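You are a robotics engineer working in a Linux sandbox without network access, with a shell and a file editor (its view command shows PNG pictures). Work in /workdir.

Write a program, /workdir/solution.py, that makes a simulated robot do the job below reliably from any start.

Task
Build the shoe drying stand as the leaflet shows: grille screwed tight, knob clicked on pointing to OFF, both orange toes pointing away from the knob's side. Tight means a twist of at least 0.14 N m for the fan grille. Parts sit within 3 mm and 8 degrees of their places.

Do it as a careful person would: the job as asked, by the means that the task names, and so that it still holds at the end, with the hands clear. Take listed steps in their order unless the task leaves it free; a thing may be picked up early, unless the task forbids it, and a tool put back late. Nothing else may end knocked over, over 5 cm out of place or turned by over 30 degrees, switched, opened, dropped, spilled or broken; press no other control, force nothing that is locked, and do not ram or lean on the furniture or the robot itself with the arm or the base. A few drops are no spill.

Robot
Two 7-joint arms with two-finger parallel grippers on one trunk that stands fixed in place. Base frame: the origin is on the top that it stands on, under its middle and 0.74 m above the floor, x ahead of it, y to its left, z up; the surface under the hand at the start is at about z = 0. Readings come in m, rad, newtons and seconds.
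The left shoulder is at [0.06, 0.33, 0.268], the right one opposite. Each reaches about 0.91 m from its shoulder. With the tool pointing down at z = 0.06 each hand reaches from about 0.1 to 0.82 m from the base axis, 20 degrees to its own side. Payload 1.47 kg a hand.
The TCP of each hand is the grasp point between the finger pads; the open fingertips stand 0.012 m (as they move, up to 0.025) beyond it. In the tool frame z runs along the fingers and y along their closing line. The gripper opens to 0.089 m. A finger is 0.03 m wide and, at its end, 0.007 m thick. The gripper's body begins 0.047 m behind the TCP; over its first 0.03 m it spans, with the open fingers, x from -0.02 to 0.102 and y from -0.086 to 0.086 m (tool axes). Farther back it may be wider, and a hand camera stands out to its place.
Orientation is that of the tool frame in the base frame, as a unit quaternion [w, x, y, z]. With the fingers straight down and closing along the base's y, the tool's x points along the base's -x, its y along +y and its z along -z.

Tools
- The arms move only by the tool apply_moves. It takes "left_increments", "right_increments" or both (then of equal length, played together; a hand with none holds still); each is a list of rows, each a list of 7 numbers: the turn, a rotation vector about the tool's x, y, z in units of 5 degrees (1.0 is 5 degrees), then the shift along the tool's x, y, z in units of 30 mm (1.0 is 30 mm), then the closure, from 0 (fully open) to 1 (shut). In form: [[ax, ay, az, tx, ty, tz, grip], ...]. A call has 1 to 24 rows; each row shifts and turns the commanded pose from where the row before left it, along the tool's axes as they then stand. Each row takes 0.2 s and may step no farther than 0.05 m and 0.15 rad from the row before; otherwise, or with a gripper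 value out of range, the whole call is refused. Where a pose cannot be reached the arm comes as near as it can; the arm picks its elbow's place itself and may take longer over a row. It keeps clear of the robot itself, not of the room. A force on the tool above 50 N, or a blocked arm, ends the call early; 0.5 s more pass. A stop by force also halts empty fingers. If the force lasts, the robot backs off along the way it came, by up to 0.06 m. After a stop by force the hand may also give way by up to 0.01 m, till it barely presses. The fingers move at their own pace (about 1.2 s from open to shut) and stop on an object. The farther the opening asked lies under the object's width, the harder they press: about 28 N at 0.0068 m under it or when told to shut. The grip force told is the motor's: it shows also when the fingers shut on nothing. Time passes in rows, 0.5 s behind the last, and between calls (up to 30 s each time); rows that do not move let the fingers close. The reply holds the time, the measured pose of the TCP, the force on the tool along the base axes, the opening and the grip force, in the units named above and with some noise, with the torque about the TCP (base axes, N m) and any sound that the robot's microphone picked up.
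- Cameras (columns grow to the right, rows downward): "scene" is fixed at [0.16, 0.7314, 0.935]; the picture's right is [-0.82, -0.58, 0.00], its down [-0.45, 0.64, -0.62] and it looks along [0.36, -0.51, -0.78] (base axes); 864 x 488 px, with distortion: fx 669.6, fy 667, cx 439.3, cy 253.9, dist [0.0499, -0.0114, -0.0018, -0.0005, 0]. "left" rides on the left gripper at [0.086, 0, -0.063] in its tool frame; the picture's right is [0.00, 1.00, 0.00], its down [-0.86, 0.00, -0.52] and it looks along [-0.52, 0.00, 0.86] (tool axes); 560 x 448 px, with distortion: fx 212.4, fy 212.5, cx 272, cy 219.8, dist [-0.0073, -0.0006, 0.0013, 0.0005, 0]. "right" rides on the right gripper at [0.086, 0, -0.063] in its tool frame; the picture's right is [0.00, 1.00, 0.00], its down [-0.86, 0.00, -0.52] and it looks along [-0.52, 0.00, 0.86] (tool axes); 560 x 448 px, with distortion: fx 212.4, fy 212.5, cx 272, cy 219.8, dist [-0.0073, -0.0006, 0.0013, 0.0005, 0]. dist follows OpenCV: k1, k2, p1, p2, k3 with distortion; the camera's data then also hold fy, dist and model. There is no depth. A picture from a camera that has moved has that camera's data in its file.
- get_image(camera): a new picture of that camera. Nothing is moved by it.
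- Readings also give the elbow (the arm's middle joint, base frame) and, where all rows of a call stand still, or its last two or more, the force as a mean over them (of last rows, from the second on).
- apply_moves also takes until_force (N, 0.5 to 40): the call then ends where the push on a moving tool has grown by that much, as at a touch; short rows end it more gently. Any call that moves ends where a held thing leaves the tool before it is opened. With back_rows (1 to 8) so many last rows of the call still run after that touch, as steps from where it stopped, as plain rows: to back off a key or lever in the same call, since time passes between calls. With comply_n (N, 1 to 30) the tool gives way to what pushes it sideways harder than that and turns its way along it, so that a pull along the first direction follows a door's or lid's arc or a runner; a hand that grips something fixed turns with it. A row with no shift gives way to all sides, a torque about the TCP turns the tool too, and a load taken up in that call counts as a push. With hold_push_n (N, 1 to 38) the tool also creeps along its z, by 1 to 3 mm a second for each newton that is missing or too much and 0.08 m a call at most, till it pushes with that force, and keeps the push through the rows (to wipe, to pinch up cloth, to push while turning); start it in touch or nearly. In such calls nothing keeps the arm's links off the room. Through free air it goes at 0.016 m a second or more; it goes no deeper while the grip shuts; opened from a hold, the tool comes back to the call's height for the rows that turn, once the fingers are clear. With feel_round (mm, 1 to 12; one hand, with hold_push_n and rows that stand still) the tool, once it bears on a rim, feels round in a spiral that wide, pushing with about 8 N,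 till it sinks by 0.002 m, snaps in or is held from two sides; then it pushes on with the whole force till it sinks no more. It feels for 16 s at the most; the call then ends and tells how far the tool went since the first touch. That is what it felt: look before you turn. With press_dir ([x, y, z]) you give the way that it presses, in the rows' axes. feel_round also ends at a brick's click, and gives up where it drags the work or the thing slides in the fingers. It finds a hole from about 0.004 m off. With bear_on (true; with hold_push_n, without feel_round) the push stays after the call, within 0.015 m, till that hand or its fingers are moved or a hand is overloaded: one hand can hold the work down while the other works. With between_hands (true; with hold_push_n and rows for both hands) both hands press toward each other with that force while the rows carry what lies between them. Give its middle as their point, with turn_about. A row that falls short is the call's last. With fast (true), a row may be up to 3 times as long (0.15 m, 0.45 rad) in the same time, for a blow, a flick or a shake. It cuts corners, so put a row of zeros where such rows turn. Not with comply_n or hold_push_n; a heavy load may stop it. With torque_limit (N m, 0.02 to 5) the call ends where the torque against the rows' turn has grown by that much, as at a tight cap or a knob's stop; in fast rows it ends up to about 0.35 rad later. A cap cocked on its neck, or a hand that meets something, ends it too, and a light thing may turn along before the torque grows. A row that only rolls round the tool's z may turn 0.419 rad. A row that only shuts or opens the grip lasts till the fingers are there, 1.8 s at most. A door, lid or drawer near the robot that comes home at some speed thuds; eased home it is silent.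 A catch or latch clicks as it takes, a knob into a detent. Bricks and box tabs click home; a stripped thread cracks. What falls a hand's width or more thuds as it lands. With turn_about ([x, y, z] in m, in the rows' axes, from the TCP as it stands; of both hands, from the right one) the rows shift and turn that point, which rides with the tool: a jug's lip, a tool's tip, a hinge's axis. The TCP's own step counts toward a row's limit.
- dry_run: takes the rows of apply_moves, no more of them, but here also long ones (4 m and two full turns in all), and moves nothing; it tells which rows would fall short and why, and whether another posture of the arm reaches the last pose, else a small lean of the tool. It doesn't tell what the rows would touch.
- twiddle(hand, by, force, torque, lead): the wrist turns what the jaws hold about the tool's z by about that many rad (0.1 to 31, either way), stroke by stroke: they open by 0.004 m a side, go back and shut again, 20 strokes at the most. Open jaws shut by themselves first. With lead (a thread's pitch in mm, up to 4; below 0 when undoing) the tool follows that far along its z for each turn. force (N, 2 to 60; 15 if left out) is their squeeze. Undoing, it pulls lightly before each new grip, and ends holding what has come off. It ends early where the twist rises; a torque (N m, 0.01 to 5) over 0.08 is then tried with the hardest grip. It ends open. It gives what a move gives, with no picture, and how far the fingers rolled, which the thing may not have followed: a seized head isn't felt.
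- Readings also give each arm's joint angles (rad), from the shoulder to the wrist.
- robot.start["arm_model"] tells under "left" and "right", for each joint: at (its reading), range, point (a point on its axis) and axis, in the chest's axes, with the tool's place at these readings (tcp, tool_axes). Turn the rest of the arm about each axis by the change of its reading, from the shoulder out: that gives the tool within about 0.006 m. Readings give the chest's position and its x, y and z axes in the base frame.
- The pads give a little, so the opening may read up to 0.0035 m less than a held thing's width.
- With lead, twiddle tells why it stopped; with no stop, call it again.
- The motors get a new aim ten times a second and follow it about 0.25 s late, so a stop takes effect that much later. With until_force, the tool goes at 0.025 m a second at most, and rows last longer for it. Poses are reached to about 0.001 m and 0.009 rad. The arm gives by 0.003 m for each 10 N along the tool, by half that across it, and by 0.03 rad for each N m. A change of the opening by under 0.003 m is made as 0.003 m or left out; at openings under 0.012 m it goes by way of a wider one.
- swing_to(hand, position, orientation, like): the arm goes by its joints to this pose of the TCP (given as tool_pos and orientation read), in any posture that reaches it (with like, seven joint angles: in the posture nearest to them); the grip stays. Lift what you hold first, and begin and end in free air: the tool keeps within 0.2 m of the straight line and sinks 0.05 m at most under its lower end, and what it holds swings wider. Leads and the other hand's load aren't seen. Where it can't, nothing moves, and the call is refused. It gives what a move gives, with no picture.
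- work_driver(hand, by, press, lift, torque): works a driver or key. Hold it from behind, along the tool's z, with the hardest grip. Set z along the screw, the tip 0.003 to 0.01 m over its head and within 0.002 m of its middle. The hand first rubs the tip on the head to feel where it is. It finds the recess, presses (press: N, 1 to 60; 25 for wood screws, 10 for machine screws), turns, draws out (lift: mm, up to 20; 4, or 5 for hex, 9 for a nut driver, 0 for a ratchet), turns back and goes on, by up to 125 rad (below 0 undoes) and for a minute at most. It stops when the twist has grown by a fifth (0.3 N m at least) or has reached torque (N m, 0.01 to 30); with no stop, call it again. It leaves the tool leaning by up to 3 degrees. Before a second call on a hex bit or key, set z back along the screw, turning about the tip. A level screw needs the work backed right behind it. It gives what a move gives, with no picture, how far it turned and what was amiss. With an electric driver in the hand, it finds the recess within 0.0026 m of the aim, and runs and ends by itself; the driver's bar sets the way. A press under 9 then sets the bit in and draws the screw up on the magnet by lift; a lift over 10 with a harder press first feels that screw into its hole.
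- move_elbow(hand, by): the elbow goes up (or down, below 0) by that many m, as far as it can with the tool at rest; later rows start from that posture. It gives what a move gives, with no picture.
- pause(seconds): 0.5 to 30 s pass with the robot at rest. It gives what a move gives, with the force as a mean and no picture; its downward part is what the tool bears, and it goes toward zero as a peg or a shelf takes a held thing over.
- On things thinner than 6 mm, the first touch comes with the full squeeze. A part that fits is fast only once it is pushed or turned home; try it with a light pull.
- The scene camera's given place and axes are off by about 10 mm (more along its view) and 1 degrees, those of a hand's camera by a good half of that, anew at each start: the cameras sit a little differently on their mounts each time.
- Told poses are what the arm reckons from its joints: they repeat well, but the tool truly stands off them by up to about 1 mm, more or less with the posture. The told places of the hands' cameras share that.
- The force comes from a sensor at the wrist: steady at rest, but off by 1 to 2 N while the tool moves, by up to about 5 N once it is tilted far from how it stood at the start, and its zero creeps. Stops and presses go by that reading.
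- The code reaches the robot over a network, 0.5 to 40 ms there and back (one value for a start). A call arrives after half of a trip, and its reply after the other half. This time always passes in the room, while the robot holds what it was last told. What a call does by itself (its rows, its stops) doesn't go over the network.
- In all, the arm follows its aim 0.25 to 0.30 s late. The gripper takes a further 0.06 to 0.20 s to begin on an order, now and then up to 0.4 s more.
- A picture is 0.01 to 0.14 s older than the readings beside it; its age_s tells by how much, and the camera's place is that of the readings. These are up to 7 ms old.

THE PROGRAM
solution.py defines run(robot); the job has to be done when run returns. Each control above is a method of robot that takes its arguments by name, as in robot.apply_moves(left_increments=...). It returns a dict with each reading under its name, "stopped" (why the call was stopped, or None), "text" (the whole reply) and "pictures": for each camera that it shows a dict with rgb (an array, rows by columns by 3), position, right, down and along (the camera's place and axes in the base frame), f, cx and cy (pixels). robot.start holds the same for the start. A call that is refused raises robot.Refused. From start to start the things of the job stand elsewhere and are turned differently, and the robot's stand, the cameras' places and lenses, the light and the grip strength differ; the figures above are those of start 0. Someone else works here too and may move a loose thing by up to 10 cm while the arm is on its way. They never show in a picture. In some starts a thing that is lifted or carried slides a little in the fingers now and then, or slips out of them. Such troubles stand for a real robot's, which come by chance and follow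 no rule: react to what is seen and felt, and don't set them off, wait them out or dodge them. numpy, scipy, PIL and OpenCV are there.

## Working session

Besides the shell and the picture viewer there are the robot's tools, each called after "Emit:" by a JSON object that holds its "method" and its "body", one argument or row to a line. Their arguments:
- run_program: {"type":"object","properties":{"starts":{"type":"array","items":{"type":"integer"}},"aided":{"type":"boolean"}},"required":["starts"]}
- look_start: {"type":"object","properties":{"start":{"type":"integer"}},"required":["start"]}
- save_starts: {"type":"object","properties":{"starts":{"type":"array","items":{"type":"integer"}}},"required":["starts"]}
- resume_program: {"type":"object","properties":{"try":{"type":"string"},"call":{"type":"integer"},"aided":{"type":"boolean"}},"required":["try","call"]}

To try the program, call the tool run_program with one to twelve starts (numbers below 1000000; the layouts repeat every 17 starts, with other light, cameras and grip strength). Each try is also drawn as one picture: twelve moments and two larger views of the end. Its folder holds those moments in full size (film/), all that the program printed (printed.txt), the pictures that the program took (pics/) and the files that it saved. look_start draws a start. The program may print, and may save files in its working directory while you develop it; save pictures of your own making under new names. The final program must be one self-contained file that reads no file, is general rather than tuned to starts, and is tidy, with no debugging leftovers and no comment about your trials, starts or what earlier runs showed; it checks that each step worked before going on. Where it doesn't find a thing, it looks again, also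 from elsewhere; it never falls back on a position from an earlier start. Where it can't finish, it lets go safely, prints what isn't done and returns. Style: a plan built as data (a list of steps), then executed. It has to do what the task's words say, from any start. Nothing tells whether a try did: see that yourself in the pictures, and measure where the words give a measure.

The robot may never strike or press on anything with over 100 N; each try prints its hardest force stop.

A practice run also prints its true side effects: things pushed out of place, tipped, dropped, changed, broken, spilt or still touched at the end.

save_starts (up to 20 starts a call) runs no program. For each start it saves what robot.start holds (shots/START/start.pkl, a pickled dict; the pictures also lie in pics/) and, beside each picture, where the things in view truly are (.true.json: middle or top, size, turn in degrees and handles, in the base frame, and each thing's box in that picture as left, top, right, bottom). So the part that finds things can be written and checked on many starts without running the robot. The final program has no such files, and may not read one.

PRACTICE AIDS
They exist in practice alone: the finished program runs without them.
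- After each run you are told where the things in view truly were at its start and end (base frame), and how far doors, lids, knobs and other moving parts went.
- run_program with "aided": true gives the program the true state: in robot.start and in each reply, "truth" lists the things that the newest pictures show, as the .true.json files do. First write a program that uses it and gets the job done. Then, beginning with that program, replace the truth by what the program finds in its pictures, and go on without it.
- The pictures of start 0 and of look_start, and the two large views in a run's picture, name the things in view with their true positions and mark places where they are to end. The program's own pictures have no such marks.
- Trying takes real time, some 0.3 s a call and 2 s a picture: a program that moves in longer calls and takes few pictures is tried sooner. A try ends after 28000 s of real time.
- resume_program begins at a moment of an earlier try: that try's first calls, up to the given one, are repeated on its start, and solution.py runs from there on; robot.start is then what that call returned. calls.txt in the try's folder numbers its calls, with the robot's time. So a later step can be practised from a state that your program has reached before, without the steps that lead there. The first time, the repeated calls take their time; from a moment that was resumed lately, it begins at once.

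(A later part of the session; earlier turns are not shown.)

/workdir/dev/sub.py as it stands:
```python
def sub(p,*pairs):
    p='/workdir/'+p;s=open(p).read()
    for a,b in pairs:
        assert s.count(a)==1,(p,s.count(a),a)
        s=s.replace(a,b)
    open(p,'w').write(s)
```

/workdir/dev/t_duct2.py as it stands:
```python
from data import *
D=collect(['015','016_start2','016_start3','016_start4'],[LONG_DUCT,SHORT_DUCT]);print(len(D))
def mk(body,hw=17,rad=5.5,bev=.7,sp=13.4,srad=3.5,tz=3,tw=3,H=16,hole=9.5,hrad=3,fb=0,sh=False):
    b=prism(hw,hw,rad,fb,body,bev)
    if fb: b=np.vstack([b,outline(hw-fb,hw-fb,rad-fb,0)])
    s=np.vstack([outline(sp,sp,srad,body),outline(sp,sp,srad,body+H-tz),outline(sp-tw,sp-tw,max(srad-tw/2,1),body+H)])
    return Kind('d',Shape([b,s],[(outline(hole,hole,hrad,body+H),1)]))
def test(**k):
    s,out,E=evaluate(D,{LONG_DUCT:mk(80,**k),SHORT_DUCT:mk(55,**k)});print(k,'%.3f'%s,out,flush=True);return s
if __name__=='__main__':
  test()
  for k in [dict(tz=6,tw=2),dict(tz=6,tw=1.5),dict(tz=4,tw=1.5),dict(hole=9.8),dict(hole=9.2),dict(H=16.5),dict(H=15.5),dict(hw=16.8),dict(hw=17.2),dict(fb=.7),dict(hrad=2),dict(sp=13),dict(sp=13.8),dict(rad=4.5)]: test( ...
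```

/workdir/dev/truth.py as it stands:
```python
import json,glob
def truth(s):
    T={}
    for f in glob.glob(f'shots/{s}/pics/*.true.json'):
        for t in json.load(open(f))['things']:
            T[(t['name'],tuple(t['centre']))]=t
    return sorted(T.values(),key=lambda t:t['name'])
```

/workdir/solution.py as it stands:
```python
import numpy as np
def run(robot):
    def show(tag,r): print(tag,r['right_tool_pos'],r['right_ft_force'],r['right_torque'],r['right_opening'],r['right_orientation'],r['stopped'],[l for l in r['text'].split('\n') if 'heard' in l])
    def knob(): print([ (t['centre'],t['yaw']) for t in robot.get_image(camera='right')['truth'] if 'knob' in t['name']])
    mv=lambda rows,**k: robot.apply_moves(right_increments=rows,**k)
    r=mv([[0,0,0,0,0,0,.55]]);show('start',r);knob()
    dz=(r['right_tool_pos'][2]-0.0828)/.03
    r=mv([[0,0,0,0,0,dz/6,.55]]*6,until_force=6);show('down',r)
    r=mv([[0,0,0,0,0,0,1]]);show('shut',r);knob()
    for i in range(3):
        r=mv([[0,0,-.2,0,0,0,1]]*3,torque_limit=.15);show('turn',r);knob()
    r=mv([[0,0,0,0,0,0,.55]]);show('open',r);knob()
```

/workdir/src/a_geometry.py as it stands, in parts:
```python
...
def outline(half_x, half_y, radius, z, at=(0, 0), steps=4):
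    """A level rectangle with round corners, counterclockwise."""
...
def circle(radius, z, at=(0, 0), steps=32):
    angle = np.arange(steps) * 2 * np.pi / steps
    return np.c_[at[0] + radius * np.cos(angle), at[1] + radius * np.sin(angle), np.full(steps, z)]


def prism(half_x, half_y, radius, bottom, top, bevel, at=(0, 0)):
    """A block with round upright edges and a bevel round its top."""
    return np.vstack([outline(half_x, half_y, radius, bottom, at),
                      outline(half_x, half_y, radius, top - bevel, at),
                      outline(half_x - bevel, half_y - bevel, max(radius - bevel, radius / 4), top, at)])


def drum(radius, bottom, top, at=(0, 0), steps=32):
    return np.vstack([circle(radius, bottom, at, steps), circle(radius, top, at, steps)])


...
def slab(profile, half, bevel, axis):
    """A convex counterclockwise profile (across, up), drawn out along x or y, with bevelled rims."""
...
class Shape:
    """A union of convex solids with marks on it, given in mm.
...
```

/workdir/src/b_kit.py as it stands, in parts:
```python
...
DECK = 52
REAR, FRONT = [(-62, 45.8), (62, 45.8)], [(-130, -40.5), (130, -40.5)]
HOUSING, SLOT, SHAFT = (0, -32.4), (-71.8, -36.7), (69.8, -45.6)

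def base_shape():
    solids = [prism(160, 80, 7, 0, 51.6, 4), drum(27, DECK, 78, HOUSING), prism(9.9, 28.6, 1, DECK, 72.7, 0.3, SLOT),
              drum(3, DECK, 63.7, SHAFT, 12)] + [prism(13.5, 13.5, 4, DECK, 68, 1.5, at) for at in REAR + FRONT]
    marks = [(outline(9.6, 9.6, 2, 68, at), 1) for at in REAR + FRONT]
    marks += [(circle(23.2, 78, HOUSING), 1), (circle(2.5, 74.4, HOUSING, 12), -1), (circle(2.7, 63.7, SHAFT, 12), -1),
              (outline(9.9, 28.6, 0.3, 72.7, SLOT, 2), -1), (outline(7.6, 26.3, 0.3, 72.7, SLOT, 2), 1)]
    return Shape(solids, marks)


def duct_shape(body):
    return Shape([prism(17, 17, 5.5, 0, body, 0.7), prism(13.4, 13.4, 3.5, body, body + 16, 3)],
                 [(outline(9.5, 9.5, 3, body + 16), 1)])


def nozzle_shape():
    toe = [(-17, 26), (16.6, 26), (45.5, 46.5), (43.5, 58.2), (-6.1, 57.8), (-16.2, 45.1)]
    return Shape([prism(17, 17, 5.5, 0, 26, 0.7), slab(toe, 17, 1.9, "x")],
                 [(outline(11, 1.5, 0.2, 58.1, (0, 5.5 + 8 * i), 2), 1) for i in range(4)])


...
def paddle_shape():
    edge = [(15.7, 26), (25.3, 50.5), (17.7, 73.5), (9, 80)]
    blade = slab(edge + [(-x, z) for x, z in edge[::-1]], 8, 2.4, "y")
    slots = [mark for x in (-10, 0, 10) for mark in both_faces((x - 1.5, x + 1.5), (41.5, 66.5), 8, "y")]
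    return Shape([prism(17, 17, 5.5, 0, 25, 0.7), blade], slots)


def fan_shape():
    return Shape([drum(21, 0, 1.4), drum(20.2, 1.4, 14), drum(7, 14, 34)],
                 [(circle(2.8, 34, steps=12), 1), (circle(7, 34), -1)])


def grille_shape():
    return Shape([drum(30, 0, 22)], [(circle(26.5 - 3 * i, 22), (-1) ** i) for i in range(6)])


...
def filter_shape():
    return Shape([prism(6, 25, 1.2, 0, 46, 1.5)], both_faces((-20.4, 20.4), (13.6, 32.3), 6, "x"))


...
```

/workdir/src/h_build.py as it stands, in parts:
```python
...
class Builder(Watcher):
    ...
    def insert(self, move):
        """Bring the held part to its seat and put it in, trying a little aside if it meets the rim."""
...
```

```bash
cd /workdir && cat src/g_watch.py; cat dev/tail.py dev/build.sh dev/sub.py dev/tr.sh
```

```text
# ---------------------------------------------------------------- keeping track of things

IN_SEAT = np.array([0.001, 0.001, 0.01, 0, 0, 0.4])
SURVEY = [(0.40, -25, 0.34, -150), (0.40, -15, 0.34, -90), (0.38, -15, 0.34, -10), (0.40, -35, 0.34, 60),
          (0.44, -35, 0.34, 145), (0.56, -35, 0.33, 100), (0.56, -30, 0.33, -140)]     # for the left arm
PARKED = (0.3, 65, 0.36)


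class Watcher:
    """Moves the arms about, takes pictures and keeps the scene up to date."""

    def __init__(self, robot):
        readings = dict(robot.start)
        self.arms = [Arm(robot, hand, readings) for hand in HANDS]
        self.cameras = {arm: Camera() for arm in self.arms}
        self.scene = Scene(self.arms)
        self.hold = None        # how a thing is held just now
        self.suspect = None     # a place that has to be looked at before the work goes on

    def way(self, arm, start, goal, hold):
        cloud = hold.cloud if hold else arm.cloud(arm.opening)
        legs = route(arm, start, goal, cloud, Relief(self.scene.obstacles(hold and hold.thing)))
        if legs is None:
            raise Trouble(f"no free way for the {arm.hand} arm")
        return legs

    def steer(self, arm, goal):
        for leg in self.way(arm, arm.here, goal, self.hold if self.hold and self.hold.arm is arm else None):
            arm.follow(leg)

    def park(self, arm):
        radius, azimuth, height = PARKED
        goal = np.array([radius, arm.side * azimuth, height, 0, 0, np.clip(arm.here[ROLL], -120, 120)])
        if gap(arm.pose, arm.poses(goal))[0] > 0.02:
            self.steer(arm, goal)

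    def make_room_for(self, arm):
        for other in self.arms:
            if other is not arm:
                self.park(other)

    def look(self, arm):
        return View(arm.command("get_image", camera=arm.hand)["pictures"][arm.hand], arm, self.cameras[arm])

    def look_from(self, arm, stations):
        """A picture from each station, or from as near to it as the arm gets."""
        self.make_room_for(arm)
        views = []
        for station in stations:
            with contextlib.suppress(Trouble):
                self.steer(arm, station)
            views.append(self.look(arm))
        return views

    def look_at(self, place, height=0.2):
        """Pictures of a place from all round."""
        arm = min(self.arms, key=lambda arm: upright_at(arm, place)[RADIUS])
        rolls = np.array([-135, -45, 45, 135]) * (1 if arm.here[ROLL] < 0 else -1)
        stations = upright_at(arm, place * [1, 1, 0] + [0, 0, height]) + np.outer(rolls, np.eye(6)[ROLL])
        stations[:, [RADIUS, AZIMUTH]] = stations[:, [RADIUS, AZIMUTH]].clip([0.28, -80], [1, 80])
        relief = Relief(self.scene.obstacles())
        for _ in range(7):
            cramped = relief.margins_kept(arm, stations, arm.cloud(arm.opening)) < len(MARGINS)
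            stations = arm.within_reach(stations, 0.025 * cramped)
        return self.look_from(arm, stations)

    def survey(self):
        """Pictures of the whole table with both cameras."""
        views = []
        for arm in self.arms:
            new = self.look_from(arm, [np.array([radius, arm.side * azimuth, height, 0, 0, arm.side * roll])
                                       for radius, azimuth, height, roll in SURVEY])
            self.cameras[arm].table_colour = np.median([view.rgb[:220:4, ::4] for view in new], axis=(0, 1, 2))
            views += new
        return views

    def review(self, things, views):
        """Fit the things anew where the pictures show them well; those that are not there count as lost."""
        for thing in things:
            others, trial = self.scene.known(thing), Thing(thing.kind, thing.pose)
            shown = best_views(trial, views, others, 5)
            if shown:
                fit([trial], shown, others, (7, 5, 3, 2))
                share, count = support(trial, shown, others)
                if count > 50 and share > (0.45 if thing.lost else 0.3):
                    self.scene.move(thing, trial.pose)
                elif count > 50:
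                    thing.lost = True

    def review_near(self, place, view):
        """Make sure that all round a place still stands as it is known."""
        near = [part for part in self.scene.loose if np.linalg.norm((part.middle - place)[:2]) < 0.16
                and not (self.hold and self.hold.thing is part)]
        if beside(self.scene.base.pose, place) < 0.12 and not self.scene.base.lost:
            near.insert(0, self.scene.base)
        self.review(near, [view])
        for thing in near:
            if thing.lost:
                self.suspect = thing.middle
                raise Trouble(f"the {thing.kind.name} is not where it was")

    def find_base(self, views, calibrate):
        seed = Volume(views, [], WORK_AREA, 0.008).likely_poses(BASE, np.eye(4), 1)[0][1]
        trial = settle(Thing(BASE, seed), views, [])[0]
        fit([trial], views, [], (12, 10, 8, 6, 4), calibrate=calibrate)
        trial = settle(trial, views, [])[0]
        fit([trial], views, [], (6, 4, 3, 2.5), calibrate=calibrate)
        if support(trial, views, [])[0] > 0.35:
            self.scene.move(self.scene.base, trial.pose)

    def find_lost(self, views, toppled):
        for kind in [LEAFLET, *PARTS]:
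            lost = [thing for thing in self.scene.lost if thing.kind is kind]
            if lost:
                rests = kind.rests if toppled and kind is not LEAFLET else [np.eye(4)]
                for thing, found in zip(lost, search(kind, len(lost), rests, views, self.scene.known(), WORK_AREA)):
                    self.scene.move(thing, found.pose)

    def get_bearings(self):
        """Find everything for the first time, and learn from it how the cameras sit on the hands."""
        scene, views = self.scene, self.survey()
        self.find_base(views, calibrate=True)
        if scene.base.lost:
            raise Trouble("the base is not to be seen")
        for _ in range(2):
            self.find_lost(views, toppled=False)
            fit(scene.known(scene.leaflet), views, scene.known(), (3, 2.5, 2), calibrate=True)
        scene.map_table(views)

    def update(self, views):
        scene = self.scene
        self.review([scene.base], views)
        if scene.base.lost:
            self.find_base(views, calibrate=False)
        self.review([part for part in scene.parts if part not in scene.seated.values()], views)
        self.find_lost(views, toppled=True)

    def take_stock(self):
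        """Know where everything is: look where the last trouble arose, then all over, then closely all over."""
        if self.scene.table is None:
            self.get_bearings()
        if self.suspect is not None:
            self.update(self.look_at(self.suspect))
            self.suspect = None
        if self.scene.lost:
            self.update(self.survey())
        for place in block((0.35, 0.65), (0.4, 0.13, -0.13, -0.4), [0]):
            if self.scene.lost:
                self.update(self.look_at(place))
        for thing in self.scene.lost:
            raise Trouble(f"the {thing.kind.name} is not to be seen")

    def gauge(self, part, seat, views):
        """Find how a part sits in its seat; tell by how much it stands too high, or inf if it is not rightly in."""
        home, others = seat.pose(self.scene.base), self.scene.known(part)
        yaw, period = heading(inverse(home) @ part.pose), part.kind.period
        square = home @ turn("z", round(yaw / period) * period if period else yaw)
        trials = [Thing(part.kind, shift(z=height * MM) @ square) for height in np.linspace(0, seat.entry, 4)]
        for trial in trials:
            fit([trial], views, others, (6, 5, 4, 3, 3, 2), doubt=IN_SEAT)
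        shares = [support(trial, views, others)[0] for trial in trials]
        part.pose, part.lost = trials[np.argmax(shares)].pose, max(shares) < 0.3
        error = inverse(square) @ part.pose
        rightly_in = np.hypot(*error[:2, 3]) < 0.003 and (abs(heading(error)) < 6 or not period)
        return error[2, 3] if rightly_in and not part.lost else np.inf


import pickle as _pk, time as _time, traceback as _tb
_run = run
_T = []
def _tr(*a): _T.append(' '.join(str(x) for x in a))
_NAMES={'base':'drying stand base','long duct':'long air duct','short duct':'short air duct','nozzle':'shoe nozzle','paddle':'glove paddle','filter':'odor filter','knob':'timer knob','grille':'fan grille','fan wheel':'fan wheel'}
class _Rec:
    def __init__(s, robot): s.r=robot; s.start=robot.start; s.Refused=robot.Refused; s.log=[]; s.truth=[]; s.pics=0
    def strip(s,r):
        r=dict(r); r['pictures']={c:{k:v for k,v in p.items() if k!='rgb'} for c,p in r.get('pictures',{}).items()}; return r
    def __getattr__(s, name):
        f=getattr(s.r,name)
        def call(**kw):
            try: r=f(**kw)
            except s.r.Refused as e: s.log.append((name,kw,str(e))); _tr('  REFUSED',name,e); raise
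            s.log.append((name,kw,s.strip(r)))
            if name=='get_image': s.truth=r.get('truth',[]); s.pics+=1
            h=kw.get('hand') or ('left' if 'left_increments' in kw else 'right')
            opts={k:v for k,v in kw.items() if not k.endswith('increments') and k!='hand'}
            extra=[l[:130].replace('the force on the tool changed by as much as was asked; the commanded pose now','force').split(' lies ')[0].split('hand): ')[-1].replace('tool went since the first touch','went').split('; the comm')[0] for l in r['text'].split('\n') if l and not l.startswith(('clock','left_','right_','chest','truth','left joints','right joints','every row'))]
            if name=='dry_run':
                if extra: _tr('    dry',*extra[:1])
            elif name!='get_image' and (extra or set(opts)-{'until_force'}) and (extra or opts.get('hold_push_n')!=1):
                _tr(f"    #{len(s.log)} {h[0]} {opts} z={r[h+'_tool_pos'][2]} F={r[h+'_ft_force']} M={r[h+'_torque']} w={r[h+'_opening']}",*extra)
            return r
        return call
def _err(th):
    c=[t for t in _rec.truth if t['name']==_NAMES.get(th.kind.name)]
    if not c: return ''
    P=apply(th.pose,np.vstack(th.kind.shape.solids)); L=np.vstack(th.kind.shape.solids); m=apply(th.pose,(L.min(0)+L.max(0))/2)
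    t=min(c,key=lambda t:np.linalg.norm(np.array(t['centre'])-m))
    return f"err={((m-t['centre'])*1000).round(1)} yaw={round(wrap(heading(th.pose)-t['yaw'],th.kind.period),1) if th.kind.period else 0} tilt={t.get('tilt')}"
def _hook(cls,name,before=None,after=None):
    f=getattr(cls,name)
    def g(s,*a,**k):
        if before: before(s,*a)
        r=f(s,*a,**k)
        if after: after(s,r,*a)
        return r
    setattr(cls,name,g)
_support=support
def support(thing,views,blockers):
    r=_support(thing,views,blockers); import sys
    c=sys._getframe(1).f_code.co_name
    if c=='review' and (r[0]>.42 or r[1]<50): pass
    elif c in('review','carry') : _tr(f"      {c} {thing.kind.name} p{_rec.pics} n{len(views)} {r[0]:.2f}/{r[1]}",_err(thing))
    return r
_hook(Builder,'take',lambda s,h,*a:_tr(f"TAKE #{len(_rec.log)} t={h.arm.readings['clock']} {h.thing.kind.name} {h.arm.hand} {h.arm.polar(h.tool).round(2)} cost {h.cost:.1f}"),lambda s,r,h,*a:_tr('    held',f"p{_rec.pics} w={h.arm.opening}",_err(h.thing),'grip',(h.grip[:3,3]*1000).round(1)))
_hook(Builder,'regauge',lambda s,v:_G.append(s.hold.grip),lambda s,r,v:_tr(f"    regauge p{_rec.pics} sup={_support(s.hold.thing,[v],[])[0]:.2f}",'SLID %s'%np.round(to_step(s.hold.grip@inverse(_G[-1]))*[1e3,1e3,1e3,57,57,57],1) if s.hold.grip is not _G[-1] else '',_err(s.hold.thing)))
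_G=[]
_hook(Builder,'insert',lambda s,m:_tr(f"  INSERT {m.seat.name} {m.hold.arm.polar(m.tool).round(2)} home z={m.tool[2,3]:.4f}"))
_hook(Builder,'set_down',lambda s,m:_tr(f"  SETDOWN {m.hold.arm.polar(m.tool).round(2)}"))
_hook(Watcher,'gauge',None,lambda s,r,p,seat,v:_tr(f"    gauge {seat.name} p{_rec.pics} {r*1000:.1f} sup={_support(p,v,s.scene.known(p))[0]:.2f}",_err(p)))
_hook(Watcher,'look_at',lambda s,p,*a:_tr('LOOK AT',np.round(p,2)))
_hook(Watcher,'survey',lambda s:_tr('SURVEY'))
_init=Trouble.__init__
def _i(s,*a): _tr('!!! TROUBLE',f'#{len(_rec.log)} p{_rec.pics}',*a); _init(s,*a)
Trouble.__init__=_i
_B=[]
_hook(Builder,'__init__',lambda s,r:_B.append(s))
def _check(robot):
    T=robot.get_image(camera='scene')['truth']; b=[t for t in T if t['name']==_NAMES['base']][0]
    B=shift(*b['centre'][:2])@turn('z',b['yaw']); out=[]; worst=0; wy=0
    for seat in SEATS:
        L=np.vstack(seat.kind.shape.solids); m=np.array(seat.place)*MM+(L.min(0)+L.max(0))/2
        c=[t for t in T if t['name']==_NAMES[seat.kind.name]]
        if not c: out.append(seat.name+' unseen'); continue
        t=min(c,key=lambda t:np.linalg.norm(apply(inverse(B),t['centre'])-m)); e=(apply(inverse(B),t['centre'])-m)*1000
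        y=wrap(t['yaw']-b['yaw'],seat.kind.period) if seat.kind.period else 0
        worst=max(worst,np.linalg.norm(e)); wy=max(wy,abs(y),t.get('tilt') or 0)
        if np.linalg.norm(e)>2.2 or abs(y)>3 or (t.get('tilt') or 0)>2: out.append(f"{seat.name} {e.round(1)} yaw {y:.0f} tilt {t.get('tilt')}")
    print(f'CHECK worst {worst:.1f} mm {wy:.0f} deg',*out,sep='; ')
def run(robot):
    global _rec
    np.set_printoptions(suppress=True,linewidth=200)
    _rec=_Rec(robot); t=_time.process_time()
    try: _run(_rec)
    except Exception: print(_tb.format_exc()[-900:]); _tr(_tb.format_exc())
    finally:
        if 'truth' in robot.start: _check(robot)
        _el=[r[h+'_elbow'][2] for n,k,r in _rec.log if isinstance(r,dict) for h in HANDS if h+'_elbow' in r]
        print(f'elbow {min(_el):.2f} t={[r["clock"] for n,k,r in _rec.log if isinstance(r,dict) and "clock" in r][-1]:.0f}',end=' ')
        print(f'cpu {_time.process_time()-t:.0f}s calls {len(_rec.log)} pics {_rec.pics}')
        _pk.dump((_rec.strip(robot.start),_rec.log),open('rec.pkl','wb')); _pk.dump({a.hand:(c.correction,c.table_colour) for a,c in _B[0].cameras.items()},open('cams.pkl','wb')); open('trace.txt','w').write('\n'.join(_T)+'\n')
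#!/bin/bash
cd /workdir
if [ "$1" = final ]; then cat src/*.py > solution.py; else cat src/*.py dev/tail.py $1 > solution.py; fi
python -m py_compile solution.py && rm -rf __pycache__ && wc -l solution.py
def sub(p,*pairs):
    p='/workdir/'+p;s=open(p).read()
    for a,b in pairs:
        assert s.count(a)==1,(p,s.count(a),a)
        s=s.replace(a,b)
    open(p,'w').write(s)
#!/bin/bash
# tr.sh run pattern-from [count]
f=$(ls -d /workdir/runs/$1*)/trace.txt
if [ -z "$2" ]; then cut -c1-190 $f; else grep -m1 -A${3:-40} -- "$2" $f | cut -c1-190; fi
```

```bash
cd /workdir && cat src/h_build.py; cat dev/lib.py
```

```text
# ---------------------------------------------------------------- the work

IN_FINGERS = np.array([0.0005, 0, 0.01, 0, 0.3, 0])
ASIDE = [(0, 0), (1.5, 0), (-1.5, 0), (0, 1.5), (0, -1.5), (3, 0), (-3, 0)]      # mm, across the tool
TIGHT = 0.22            # N m, with a margin over what the task asks


class Builder(Watcher):
    """The steps of the job. Each does only what is still missing, so that it can be run again after trouble."""

    def __init__(self, robot):
        super().__init__(robot)
        self.planner = Planner(self.arms, self.scene)
        self.troubles = Trouble, robot.Refused

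    def lower(self, arm, tool):
        """Go down to a pose on which nothing should be touched."""
        arm.follow(arm.leg(arm.here, arm.polar(tool), 0.01), until_force=6)

    def rise(self, arm, height):
        arm.follow(arm.leg(arm.here, arm.within_reach(arm.here, height), 0.02))

    def rehearse(self, hold, move):
        """Make sure by a dry run that the arm gets to the hold, and on to the end of the move."""
        arm, legs, start = hold.arm, [], hold.arm.here
        for stage, load in [(hold, None), (move, hold)][:2 if move else 1]:
            legs += [*self.way(arm, start, stage.hover, load), arm.polar(stage.tool)[None]]
            start = arm.within_reach(arm.polar(stage.tool), 0.02)
            if not arm.could_follow(legs):
                self.planner.shun(arm, stage.tool)
                raise Trouble(f"the {arm.hand} arm would be in the robot's own way")

    def approach(self, hold, opening):
        """Look at a thing from just above; give the pose in which to take it."""
        arm, thing, planned = hold.arm, hold.thing, hold.thing.pose
        self.suspect = thing.middle
        self.steer(arm, hold.hover)
        arm.set_opening(opening)
        self.review_near(hold.tool[:3, 3], self.look(arm))
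        if thing.upright and not thing.kind.period:
            tool = shift(*(thing.pose - planned)[:3, 3]) @ hold.tool
        else:
            tool = thing.pose @ inverse(planned) @ hold.tool
        if gap(tool, hold.tool)[0] > 0.008:
            raise Trouble(f"the {thing.kind.name} has moved")
        return tool

    def take(self, hold, move=None):
        """Grip a thing and see how it sits between the fingers."""
        arm, thing = hold.arm, hold.thing
        self.make_room_for(arm)
        self.rehearse(hold, move)
        tool = self.approach(hold, hold.opening)
        try:
            self.lower(arm, tool)
            arm.set_opening(0)
            if abs(arm.opening - hold.width) > 0.004:
                raise Trouble(f"the fingers did not shut rightly on the {thing.kind.name}")
        except Trouble:
            arm.set_opening(hold.opening)
            self.planner.shun(arm, tool)
            raise
        self.hold = hold
        if thing.upright and thing is not self.scene.base:
            squared = inverse(thing.pose) @ arm.pose @ hold.grip
            round_pinch = thing.kind.pinches[0][0] == "round"
            thing.pose = thing.pose @ shift(*squared[:2, 3]) @ turn("z", 0 if round_pinch else heading(squared))
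            fit([thing], [self.look(arm)], self.scene.known(thing), (6, 4, 3, 2),
                doubt=np.array([0.002, 0.002, 0, 0, 0, 0.1 * (thing.kind is KNOB)]))
            hold.grip = inverse(arm.pose) @ thing.pose

    def regauge(self, view):
        """See whether the held part has slid in the fingers."""
        hold, arm, part = self.hold, self.hold.arm, self.hold.thing
        part.pose = arm.pose @ hold.grip
        slid = Thing(part.kind, part.pose)
        fit([slid], [view], [], (12, 9, 6, 4, 3, 2), doubt=IN_FINGERS, pivot=arm.pose @ shift(z=0.014))
        before, after = (view.project(apply(thing.pose, part.kind.shape.points))[0] for thing in (part, slid))
        gain = support(slid, [view], [])[0] - support(part, [view], [])[0]
        if np.linalg.norm(after - before, axis=1).mean() > 1.5 and gain > 0.1:
            part.pose, hold.grip = slid.pose, inverse(arm.pose) @ slid.pose

    def carry(self, move):
        """Bring the held part over its goal, and look at both."""
        hold, arm = self.hold, self.hold.arm
        self.rise(arm, 0.02)
        self.steer(arm, move.hover)
        if abs(arm.opening - hold.width) > 0.004:
            raise Trouble(f"the {hold.thing.kind.name} slipped out")
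        view = self.look(arm)
        self.regauge(view)
        self.review_near(move.goal[:3, 3], view)
        return view

    def let_go(self, opening):
        arm, part = self.hold.arm, self.hold.thing
        part.pose = arm.pose @ self.hold.grip
        arm.set_opening(opening)
        self.hold, self.suspect = None, part.middle
        self.rise(arm, part.top - apply(arm.pose, arm.cloud(opening))[:, 2].min() + HOVER)

    def set_down(self, move):
        """Stand the held part on the table."""
        arm, part = self.hold.arm, self.hold.thing
        self.carry(move)
        self.lower(arm, shift(z=0.008) @ move.tool)
        arm.go(shift(z=-0.004) @ move.tool, 0.002, until_force=3)
        self.let_go(self.hold.opening)
        part.pose = shift(*(part.pose - move.goal)[:2, 3]) @ move.goal
        self.review_near(part.middle, self.look(arm))
        self.suspect = None

    def restage(self, part, keep_clear=()):
        """Bring a part to a better place; if it is hemmed in, then a neighbour."""
        for candidate in sorted(self.scene.loose, key=lambda other: np.linalg.norm(other.middle - part.middle))[:4]:
            move = self.planner.restaging(candidate, keep_clear)
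            if move:
                self.take(move.hold, move)
                return self.set_down(move)
        raise Trouble(f"there is no way to take the {part.kind.name}")

    def sink(self, arm, tool, seat):
        """Lower the held part into its seat and push it down; tell whether it went in."""
        def height():
            return (arm.pose - tool)[2, 3] / MM

        def on_rim():
            return height() > seat.entry - 3

        for above in (12, 4):
            self.lower(arm, shift(z=(seat.entry + above) * MM) @ tool)
        arm.go(shift(z=(seat.proud - 1) * MM) @ tool, 0.002, until_force=6)
        if seat is not GRILLE_SEAT:
            if on_rim():
                arm.push(12, 8)
            if on_rim() and not seat.on:
                arm.stand(3, hold_push_n=14, feel_round=4)
            for force in (14, 21):
                if not on_rim() and (force == 14 or height() > seat.proud + 1.5):
                    arm.push(force, 7 + round(max(height(), 0) / 1.5))
        if height() < seat.proud + 4:
            return True
        self.rise(arm, (seat.entry + 15 - height()) * MM)
        return False

    def insert(self, move):
        """Bring the held part to its seat and put it in, trying a little aside if it meets the rim."""
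        arm, part, seat, scene = self.hold.arm, self.hold.thing, move.seat, self.scene
        in_base = inverse(scene.base.pose) @ move.goal
        view = self.carry(move)
        move.goal = scene.base.pose @ in_base
        if seat.on:
            below = scene.seated[seat.on]
            below.pose = seat.on.pose(scene.base)
            fit([below], [view], scene.known(below), (4, 3, 2), doubt=np.array([0.001, 0.001, 0, 0, 0, 0]))
            move.goal[:2, 3] = below.pose[:2, 3]
        arm.sounds = ""
        if not any(self.sink(arm, move.tool @ shift(x * MM, y * MM), seat) for x, y in ASIDE):
            self.planner.shun(arm, move.tool)
            raise Trouble(f"the {seat.name} does not go in")
        self.let_go(self.hold.width + (0.006 if seat is FAN_SEAT else 0.012))
        view = self.look(arm)
        self.review([scene.base], [view])
        if self.gauge(part, seat, [view]) > (seat.proud + 4) * MM:
            raise Trouble(f"the {seat.name} does not sit rightly")
        scene.seated[seat], self.suspect = part, None
        if "snap" in arm.sounds:
            scene.fastened.add(seat)

    # The steps

    def free_hands(self):
        """After trouble, set down what is still held."""
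        if self.hold is None:
            return
        hold, arm, thing = self.hold, self.hold.arm, self.hold.thing
        if thing is self.scene.base or abs(arm.opening - hold.width) > 0.004:
            arm.set_opening(hold.opening)
            self.hold, thing.lost, self.suspect = None, True, arm.pose[:3, 3]
            return
        thing.pose = arm.pose @ hold.grip
        hold.tool = arm.pose
        moves = self.planner.puttings([hold], self.scene.obstacles(thing))
        if not moves:
            raise Trouble(f"there is no place for the {thing.kind.name}")
        self.set_down(moves[0])

    def draw_base_near(self):
        base = self.scene.base
        for _ in range(20):
            if self.planner.seats_in_reach(np.zeros((1, 3)))[0] > 0.002:
                return
            offset, in_lane = self.planner.lane()
            if in_lane:
                self.restage(in_lane[0], [Thing(BASE, shift(*offset * share) @ base.pose) for share in (0.5, 1)])
                continue
            length = np.linalg.norm(offset)
            move = self.planner.dragging(offset * min(length + 0.008, 0.1) / length)
            if move is None:
                raise Trouble("there is no way to draw the base near")
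            self.drag(move)
        raise Trouble("the base is not within reach")

    def drag(self, move):
        arm, base = move.hold.arm, self.scene.base
        offset = (move.goal - base.pose)[:3, 3]
        self.take(move.hold)
        arm.go(shift(*offset) @ arm.pose, 0.006, until_force=35)
        self.scene.move(base, shift(*((arm.pose @ move.hold.grip) - base.pose)[:2, 3]) @ base.pose)
        arm.set_opening(FULL_OPENING)
        self.hold = None
        self.rise(arm, 0.1)
        view = self.look(arm)
        self.scene.move(base, settle(base, [view], self.scene.known(base))[0].pose)
        self.review_near(base.middle, view)
        self.suspect = None

    def open_seats(self, kind):
        return [seat for seat in SEATS if seat.kind is kind and seat not in self.scene.seated]

    def lay_out(self):
        """Fetch the parts that will be hard to get at once the stand has grown."""
        scene = self.scene
        for part in scene.loose:
            seats = self.open_seats(part.kind)
            built = [Thing(seat.kind, seat.pose(scene.base)) for seat in SEATS[:SEATS.index(seats[-1])]]
            move = self.planner.mounting(part, seats[-1:], scene.obstacles(*scene.loose) + built) or (
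                self.planner.mounting(part, seats[:-1], scene.obstacles(*scene.loose) + [
                    thing for thing in built if thing.kind is not part.kind]))
            if move is None or move.hold.cost > 1.5:
                self.restage(part)

    def mount(self, *seats):
        for _ in range(6 * len(seats)):
            waiting = [seat for seat in seats if seat not in self.scene.seated]
            if not waiting:
                return
            parts = [part for part in self.scene.loose if part.kind is waiting[0].kind]
            moves = [self.planner.mounting(part, waiting, self.scene.obstacles(part)) for part in parts]
            if any(moves):
                move = min(filter(None, moves), key=lambda move: move.cost)
                self.take(move.hold, move)
                self.insert(move)
            else:
                self.restage(parts[0])
        raise Trouble(f"the {seats[0].name} can't be brought to its seat")

    def screw_tight(self, seat):
        if seat in self.scene.fastened:
            return
        part = self.scene.seated[seat]
        holds = self.planner.holds(part, Relief(self.scene.obstacles(part)), plain=True)
        if not holds:
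            raise Trouble(f"there is no way to take the {seat.name}")
        hold, arm = holds[0], holds[0].arm
        self.take(hold)
        self.hold = None
        arm.play([[0, 0, 2, 0, 0, 0, 1]] * 8, hold_push_n=6, comply_n=3, torque_limit=TIGHT)
        for _ in range(3):
            stopped = arm.command("twiddle", hand=arm.hand, by=15, force=20, torque=TIGHT, lead=3)["stopped"] or ""
            if "torque" in stopped:
                break
        arm.set_opening(hold.opening)
        self.rise(arm, 0.045)
        if "torque" not in stopped or self.gauge(part, seat, [self.look(arm)]) > 0.0025:
            raise Trouble(f"the {seat.name} is not screwed down")
        self.scene.fastened.add(seat)
        self.suspect = None

    def click_home(self, seat):
        if seat in self.scene.fastened:
            return
        part, base = self.scene.seated[seat], self.scene.base
        relief = Relief(self.scene.obstacles(part))
        hold = min(self.planner.holds(part, relief, plain=True), key=lambda hold: hold.cost, default=None)
        if hold is None:
            raise Trouble(f"there is no way to press the {seat.name}")
        arm = hold.arm
        self.make_room_for(arm)
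        self.approach(hold, 0)
        home = frame(hold.tool[:3, :3], apply(seat.pose(base), [0, 0, part.kind.shape.points[:, 2].max()]))
        home = home @ shift(z=-fingertip(0) * MM)
        self.lower(arm, shift(z=0.008) @ home)
        arm.go(home, 0.002, until_force=4)
        for force in (15, 24, 31, 38):
            if "snap" not in arm.sounds:
                arm.push(force, 10)
        clicked = "snap" in arm.sounds or (arm.pose - home)[2, 3] < 0.001
        arm.set_opening(0.04)
        self.rise(arm, HOVER)
        if not clicked or self.gauge(part, seat, [self.look(arm)]) > 0.002:
            raise Trouble(f"the {seat.name} has not clicked home")
        self.scene.fastened.add(seat)
        self.suspect = None

    def inspect(self):
        """Look at the stand from all round; what does not sit rightly has to be mounted anew."""
        scene = self.scene
        views = self.look_at(scene.base.middle, height=0.3)
        self.review([scene.base], views)
        for seat in [seat for seat in SEATS if seat is not FAN_SEAT]:
            if self.gauge(scene.seated[seat], seat, views) > 0.004:
                self.suspect = scene.seated.pop(seat).middle
                raise Trouble(f"the {seat.name} does not sit rightly")

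    def stand_clear(self):
        for arm in self.arms:
            self.park(arm)

    def withdraw(self):
        """Give up: set down what is held, if need be right below, and take the hands away."""
        with contextlib.suppress(*self.troubles):
            self.free_hands()
        with contextlib.suppress(*self.troubles):
            if self.hold:
                arm = self.hold.arm
                arm.go(shift(z=-arm.pose[2, 3]) @ arm.pose, until_force=3)
                self.let_go(self.hold.opening)
        for arm in self.arms:
            with contextlib.suppress(*self.troubles):
                self.park(arm)


@dataclass
class Step:
    aim: str
    action: callable
    seats: list = ()


PLAN = [
    Step("have both hands free", Builder.free_hands),
    Step("find the base and all parts", Builder.take_stock),
    Step("have the base within reach", Builder.draw_base_near),
    Step("lay out the parts that are hard to get at", Builder.lay_out),
    Step("put the fan wheel on its pin", Builder.mount, [FAN_SEAT]),
    Step("set the grille on the housing", Builder.mount, [GRILLE_SEAT]),
    Step("screw the grille tight", Builder.screw_tight, [GRILLE_SEAT]),
    Step("set the knob on its shaft, pointing to OFF", Builder.mount, [KNOB_SEAT]),
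    Step("click the knob on", Builder.click_home, [KNOB_SEAT]),
    Step("put the filter in its slot", Builder.mount, [FILTER_SEAT]),
    Step("put the long ducts on the base", Builder.mount, REAR_SEATS + FRONT_SEATS),
    Step("put the short ducts on the rear long ducts", Builder.mount, SHORT_SEATS),
    Step("put the nozzles on the short ducts, toes away from the knob's side", Builder.mount, NOZZLE_SEATS),
    Step("put the paddles on the front long ducts", Builder.mount, PADDLE_SEATS),
    Step("check the stand", Builder.inspect),
    Step("take the hands away", Builder.stand_clear),
]
TRIES_PER_STEP = 8


def run(robot):
    builder, setbacks, number = Builder(robot), collections.Counter(), 0
    while number < len(PLAN):
        step = PLAN[number]
        try:
            step.action(builder, *step.seats)
            number += 1
        except builder.troubles as trouble:
            print(f"Trouble at '{step.aim}': {trouble}")
            progress = number, len(builder.scene.seated)
            setbacks[progress] += 1
            if setbacks[progress] >= TRIES_PER_STEP:
                builder.withdraw()
                print("Not done:", "; ".join(step.aim for step in PLAN[number:]))
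                return
            number = 0
    print("The stand is built.")
import sys,glob,pickle,json,time,os;sys.path.insert(0,'/workdir/dev')
import u
from truth import truth
for _f in sorted(glob.glob('/workdir/src/*.py')): exec(compile(open(_f).read(),_f,'exec'))
np.set_printoptions(suppress=True,precision=2,linewidth=170)
KIND={'drying stand base':BASE,'long air duct':LONG_DUCT,'short air duct':SHORT_DUCT,'shoe nozzle':NOZZLE,'glove paddle':PADDLE,'odor filter':FILTER,'timer knob':KNOB,'fan grille':GRILLE,'fan wheel':FAN}
def true_things(s):
    return [Thing(KIND[t['name']],shift(*t['centre'][:2])@turn('z',t['yaw'])@shift(0,-0.0145 if t['name']=='shoe nozzle' else 0)) for t in truth(s%17)]
def start_of(s):
    d=glob.glob(f'/workdir/runs/01[012]_start{s}')[0];st=pickle.load(open(d+'/log.pkl','rb'))[0]['start']
    st['pictures']={h:json.load(open(d+f'/pics/000_{h}.json')) for h in HANDS};return st
def load_survey(s,mounts=None):
    d=glob.glob(f'/workdir/runs/01[012]_start{s}')[0];L=pickle.load(open(d+'/log.pkl','rb'));st=start_of(s)
    fs=[f for f in sorted(glob.glob(d+'/pics/*.png')) if not f.split('/')[-1].startswith('000') and 'scene' not in f]
    C={h:Camera(mounts[h].copy() if mounts else np.eye(4)) for h in HANDS};V=[]
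    for f,l in zip(fs,[l for l in L if l['tag']=='view']):
        V.append(View({**l['pic'],'rgb':cv2.imread(f)[:,:,::-1]},Arm(None,l['hand'],{**st,**l['read']}),C[l['hand']]))
    for c in C.values(): c.table_colour=np.median(np.vstack([v.rgb[:220:4,::4].reshape(-1,3) for v in V if v.camera is c]),0)
    return V
def draw(v,things,z=2,g=0.8):
    im=cv2.resize(u.gam(v.rgb.clip(0,255),g),None,fx=z,fy=z,interpolation=cv2.INTER_CUBIC)
    for t in things:
        o,w,p,_=v.evidence(t,things,3)
        for q,oo,ww in zip(v.project(p)[0],o,w): cv2.circle(im,tuple(int(x) for x in (q+.5)*z),1 if z>1 else 0,(0,255,0) if abs(oo)<1 and ww>.1 else (255,0,0),-1)
    return im
def perr(a,b):
    p=a.kind.period;return np.r_[(a.pose[:2,3]-b.pose[:2,3])*1000,wrap(heading(a.pose)-heading(b.pose),p) if p else 0]
class Run:
    def __init__(s,d):
        s.d=d=glob.glob(f'/workdir/runs/{d}*')[0];s.start,s.L=pickle.load(open(d+'/rec.pkl','rb'))
        s.cams={h:Camera(*c) for h,c in pickle.load(open(d+'/cams.pkl','rb')).items()}
        s.files=[f for f in sorted(glob.glob(d+'/pics/*.png'),key=lambda f:int(f.split('/')[-1].split('_')[0])) if not f.split('/')[-1].startswith('000')]
        s.shots=[];rd=dict(s.start);pics=rd['pictures']
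        for n,kw,r in s.L:
            if isinstance(r,str): continue
            rd={**rd,**r}
            if n=='get_image': s.shots.append((kw['camera'],r['pictures'][kw['camera']],{**rd,'pictures':pics},r.get('truth')))
    def arm(s,p):
        h,pic,rd,_=s.shots[p-1];a=Arm(None,h,dict(s.start));a.readings=rd;return a
    def view(s,p):
        h,pic,rd,_=s.shots[p-1]
        return View({**pic,'rgb':cv2.imread(s.files[p-1])[:,:,::-1]},s.arm(p),s.cams[h])
    def truth(s,p,kind=None): return [t for t in s.shots[p-1][3] if kind is None or KIND.get(t['name']) is kind]
    def things(s,p,kind=None):
        out=[]
        for t in s.truth(p,kind):
            k=KIND.get(t['name'])
            if k:
                L=np.vstack(k.shape.solids);out.append(Thing(k,shift(*t['centre'])@turn('z',t['yaw'])@shift(*-(L.min(0)+L.max(0))/2)))
        return out
def crop(v,t,r=40,z=6,others=(),g=.8):
    c=v.project(t.middle)[0];x0,y0=np.clip(c.astype(int)-r,0,np.array(v.size)-2*r)
    im=cv2.resize(u.gam(v.rgb[y0:y0+2*r,x0:x0+2*r],g),None,fx=z,fy=z,interpolation=cv2.INTER_CUBIC)
    for q in v.project(v.contour(t,list(others),1.5)[0])[0]: cv2.circle(im,tuple(int(x) for x in (q-[x0,y0]+.5)*z),1,(0,255,0),-1)
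    return im
def nearest(R,p,kind):
    a=R.arm(p);T=R.things(p,kind);return min(T,key=lambda t:np.linalg.norm((t.middle-a.pose[:3,3])*[1,1,.3])) if T else None
```

```bash
cd /workdir && cp -r src /tmp/src_before && python - <<'E'
import sys;sys.path.insert(0,'dev')
from sub import sub
sub('src/b_kit.py',
("""REAR, FRONT = [(-62, 45.8), (62, 45.8)], [(-130, -40.5), (130, -40.5)]
HOUSING, SLOT, SHAFT = (0, -32.4), (-71.8, -36.7), (69.8, -45.6)""",
"""REAR, FRONT = [(-62, 46), (62, 46)], [(-130, -40), (130, -40)]
HOUSING, SLOT, SHAFT = (0, -32), (-72, -36), (70, -45)"""),
("""    solids = [prism(160, 80, 7, 0, 51.6, 4), drum(27, DECK, 78, HOUSING), prism(9.9, 28.6, 1, DECK, 72.7, 0.3, SLOT),
              drum(3, DECK, 63.7, SHAFT, 12)] + [prism(13.5, 13.5, 4, DECK, 68, 1.5, at) for at in REAR + FRONT]
    marks = [(outline(9.6, 9.6, 2, 68, at), 1) for at in REAR + FRONT]
    marks += [(circle(23.2, 78, HOUSING), 1), (circle(2.5, 74.4, HOUSING, 12), -1), (circle(2.7, 63.7, SHAFT, 12), -1),
              (outline(9.9, 28.6, 0.3, 72.7, SLOT, 2), -1), (outline(7.6, 26.3, 0.3, 72.7, SLOT, 2), 1)]""",
"""    solids = [prism(160, 80, 7, 0, DECK, 4), drum(27, DECK, 78, HOUSING), prism(9.9, 28.8, 1, DECK, 72.7, 0.3, SLOT),
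              drum(3, DECK, 63.7, SHAFT, 12)] + [prism(13, 13, 4, DECK, 68.6, 2.2, at) for at in REAR + FRONT]
    marks = [(outline(9.6, 9.6, 2, 68.6, at), 1) for at in REAR + FRONT]
    marks += [(circle(23.2, 78, HOUSING), 1), (circle(2.5, 74.4, HOUSING, 12), -1), (circle(2.7, 63.7, SHAFT, 12), -1),
              (outline(9.9, 28.8, 0.3, 72.7, SLOT, 2), -1), (outline(7.9, 26.8, 0.3, 72.7, SLOT, 2), 1)]"""),
("""    return Shape([prism(17, 17, 5.5, 0, body, 0.7), prism(13.4, 13.4, 3.5, body, body + 16, 3)],
                 [(outline(9.5, 9.5, 3, body + 16), 1)])""",
"""    spigot = np.vstack([outline(13.4, 13.4, 4.5, body), outline(13.4, 13.4, 4.5, body + 14.3),
                        outline(11.6, 11.6, 2.7, body + 16.8)])
    return Shape([prism(17.1, 17.1, 5, 0, body, 0.1), spigot], [(outline(9.6, 9.6, 3, body + 16.8), 1)])"""),
("""(45.5, 46.5), (43.5, 58.2)""","""(45.6, 46.5), (40.8, 58.2)"""),
("""[prism(17, 17, 5.5, 0, 26, 0.7), slab(toe, 17, 1.9, "x")]""","""[prism(17.2, 17.2, 5.5, 0, 26, 0.7), slab(toe, 17, 1.9, "x")]"""),
("outline(11, 1.5, 0.2, 58.1,","outline(11, 1.5, 0.2, 58.4,"),
("[(15.7, 26), (25.3, 50.5), (17.7, 73.5), (9, 80)]","[(15.7, 26), (25.5, 50.2), (18, 73.5), (9.6, 80)]"),
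("""8, 2.4, "y")""","""8, 1.6, "y")"""),
("prism(17, 17, 5.5, 0, 25, 0.7), blade","prism(17, 17, 5.5, 0, 24.4, 0.7), blade"),
("""drum(21, 0, 1.4), drum(20.2, 1.4, 14), drum(7, 14, 34)],
                 [(circle(2.8, 34, steps=12), 1), (circle(7, 34), -1)])""","""drum(21.9, 0, 1.4), drum(20.2, 1.4, 14), drum(7.1, 14, 34.2)],
                 [(circle(3.1, 34.2, steps=12), 1), (circle(7.1, 34.2), -1)])"""),
("drum(30, 0, 22)], [(circle(26.5 - 3 * i, 22),","drum(30.1, 0, 22.2)], [(circle(26.5 - 3 * i, 22.3),"),
("prism(6, 25, 1.2, 0, 46, 1.5)","prism(6, 25.3, 2, 0, 46, 1.5)"),
)
E
cat dev/t_find.py; (time python dev/t_find.py) 2>&1 | tail -30; cat dev/t_duct3.py | head -60
```

```text
exec(open('/workdir/dev/lib.py').read())
out={};ims=[]
for s in range(17,34):
    T=true_things(s);t1=time.time();V=load_survey(s);A=((0.05,-.8),(1.1,.9))
    b=Thing(BASE,Volume(V,[],A,.008).likely_poses(BASE,np.eye(4),1)[0][1]);e0=perr(b,T[0])
    b=settle(b,V,[])[0];e1=perr(b,T[0])
    fit([b],V,[b],(12,10,8,6,4),calibrate=True);b,sc=settle(b,V,[]);known=[b];fit(known,V,known,(6,4,3,2.5),calibrate=True);t2=time.time()
    sc2=support(b,V,known)[0]
    known+=search(LEAFLET,1,[np.eye(4)],V,known,A);t3=time.time()
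    for k,n in PARTS.items():
        f=search(k,n,k.rests[:1],V,known,((0.05,-.65),(1.05,.65)));known+=f
        if len(f)<n: print('missing',k.name)
    t4=time.time();P=[known[0]]+known[2:];fit(P,V,known,(3,2.5,2),calibrate=True)
    E=np.array([perr(t,min([o for o in T if o.kind is t.kind],key=lambda o:np.linalg.norm(perr(t,o)[:2]))) for t in P])
    print(s,np.diff([t1,t2,t3,t4,time.time()]).round(1),'base0',e0,e1,round(sc,2),round(sc2,2),len(known),'max',np.abs(E).max(0),P[np.abs(E[:,2]).argmax()].kind.name,'rms',np.sqrt((E[:,:2]**2).mean()).round(2),flush=True)
    lay=Volume(V,known,((-.1,-.9),(1.2,.9)),.01).layer(0,'table');ims.append(cv2.resize((lay[::-1,::-1]*255).astype(np.uint8),None,fx=2,fy=2)[...,None].repeat(3,2))
    out[s]=dict(leaflet=known[1].pose,table=lay)
pickle.dump(out,open('dev/room.pkl','wb'));u.save('pics/m.jpg',u.grid(ims,5))
17 [1.7 0.3 4.  0.6] base0 [10. -4. -3.] [ 3.53 -0.74  0.05] 0.73 0.71 16 max [3.33 1.94 1.81] long duct rms 1.52
18 [1.7 1.2 4.  0.5] base0 [   6.   -2. -179.] [-2.78 -3.36  0.51] 0.68 0.68 16 max [1.02 1.81 3.05] knob rms 0.6
19 [1.6 0.3 4.1 0.5] base0 [ 4. -7. -2.] [ 0.71  0.24 -0.66] 0.66 0.64 16 max [1.2  1.54 2.15] long duct rms 0.77
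20 [1.7 0.3 3.7 0.5] base0 [  8. -10.   0.] [ 0.8  -4.08 -0.14] 0.83 0.79 16 max [1.84 1.46 0.85] long duct rms 0.78
21 [1.4 0.3 4.5 0.5] base0 [-2.  5. -3.] [ 1.09  4.22 -0.89] 0.56 0.58 16 max [2.54 2.06 1.21] paddle rms 0.88
22 [1.6 0.2 4.  0.6] base0 [ 7. -6. -1.] [-4.79 -3.16 -0.18] 0.65 0.67 16 max [0.9  1.3  2.17] short duct rms 0.62
23 [1.7 0.3 4.2 0.5] base0 [   6.   -1. -177.] [0.67 2.01 0.74] 0.75 0.67 16 max [1.19 0.88 0.96] long duct rms 0.47
24 [1.7 0.3 4.1 0.5] base0 [ 3.  0. -3.] [1.76 5.13 0.04] 0.73 0.68 16 max [1.02 1.51 5.12] knob rms 0.64
25 [1.6 0.2 4.7 0.5] base0 [  3. -14.  -9.] [   6.02   -0.16 -179.94] 0.55 0.67 16 max [1.57 1.59 1.85] short duct rms 0.82
26 [1.7 0.2 3.8 0.5] base0 [ 5. -0. -2.] [-0.66  2.08  0.01] 0.71 0.69 16 max [2.36 2.42 3.23] long duct rms 1.14
27 [1.5 0.2 4.2 0.5] base0 [  6. -11.  -6.] [0.84 3.95 0.3 ] 0.72 0.66 16 max [1.02 1.36 3.05] long duct rms 0.71
28 [1.4 0.3 3.9 0.6] base0 [ 2. -6.  2.] [-5.83 -5.26 -0.65] 0.61 0.61 16 max [1.31 2.96 1.79] short duct rms 1.23
29 [1.4 0.3 4.6 0.5] base0 [   0.    4. -179.] [4.73 1.06 0.3 ] 0.6 0.6 16 max [3.11 2.3  1.52] long duct rms 1.2
30 [1.6 0.2 3.4 0.4] base0 [ -1.  -2. 177.] [-1.27  0.47 -0.5 ] 0.64 0.64 16 max [1.56 0.91 3.73] short duct rms 0.51
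31 [1.5 0.2 4.7 0.5] base0 [  5.  -2. 179.] [ 6.81  0.38 -1.  ] 0.53 0.56 16 max [1.09 1.5  3.03] long duct rms 0.67
32 [1.5 0.2 3.7 0.5] base0 [ 11.   2. 179.] [ 0.36  1.97 -0.97] 0.64 0.6 16 max [1.4  1.   2.44] long duct rms 0.56
33 [1.5 0.2 4.  0.5] base0 [ -5.   4. -10.] [-2.56  0.4  -0.21] 0.62 0.6 16 max [3.33 1.67 3.39] long duct rms 1.49

real	1m51.251s
user	1m51.690s
sys	0m0.272s
from t_duct2 import *
f=lambda **k: evaluate(D,{LONG_DUCT:mk(80,**k),SHORT_DUCT:mk(55,**k)})
descend(f,dict(H=16.5,hw=17.1,rad=5,bev=.7,sp=13.4,srad=3.5,tz=4,tw=2,hole=9.6,hrad=2.5),dict(H=.3,hw=.15,rad=1,hole=.15,tw=.6,tz=1.5,sp=.3,hrad=.8,srad=1,bev=.4))
```

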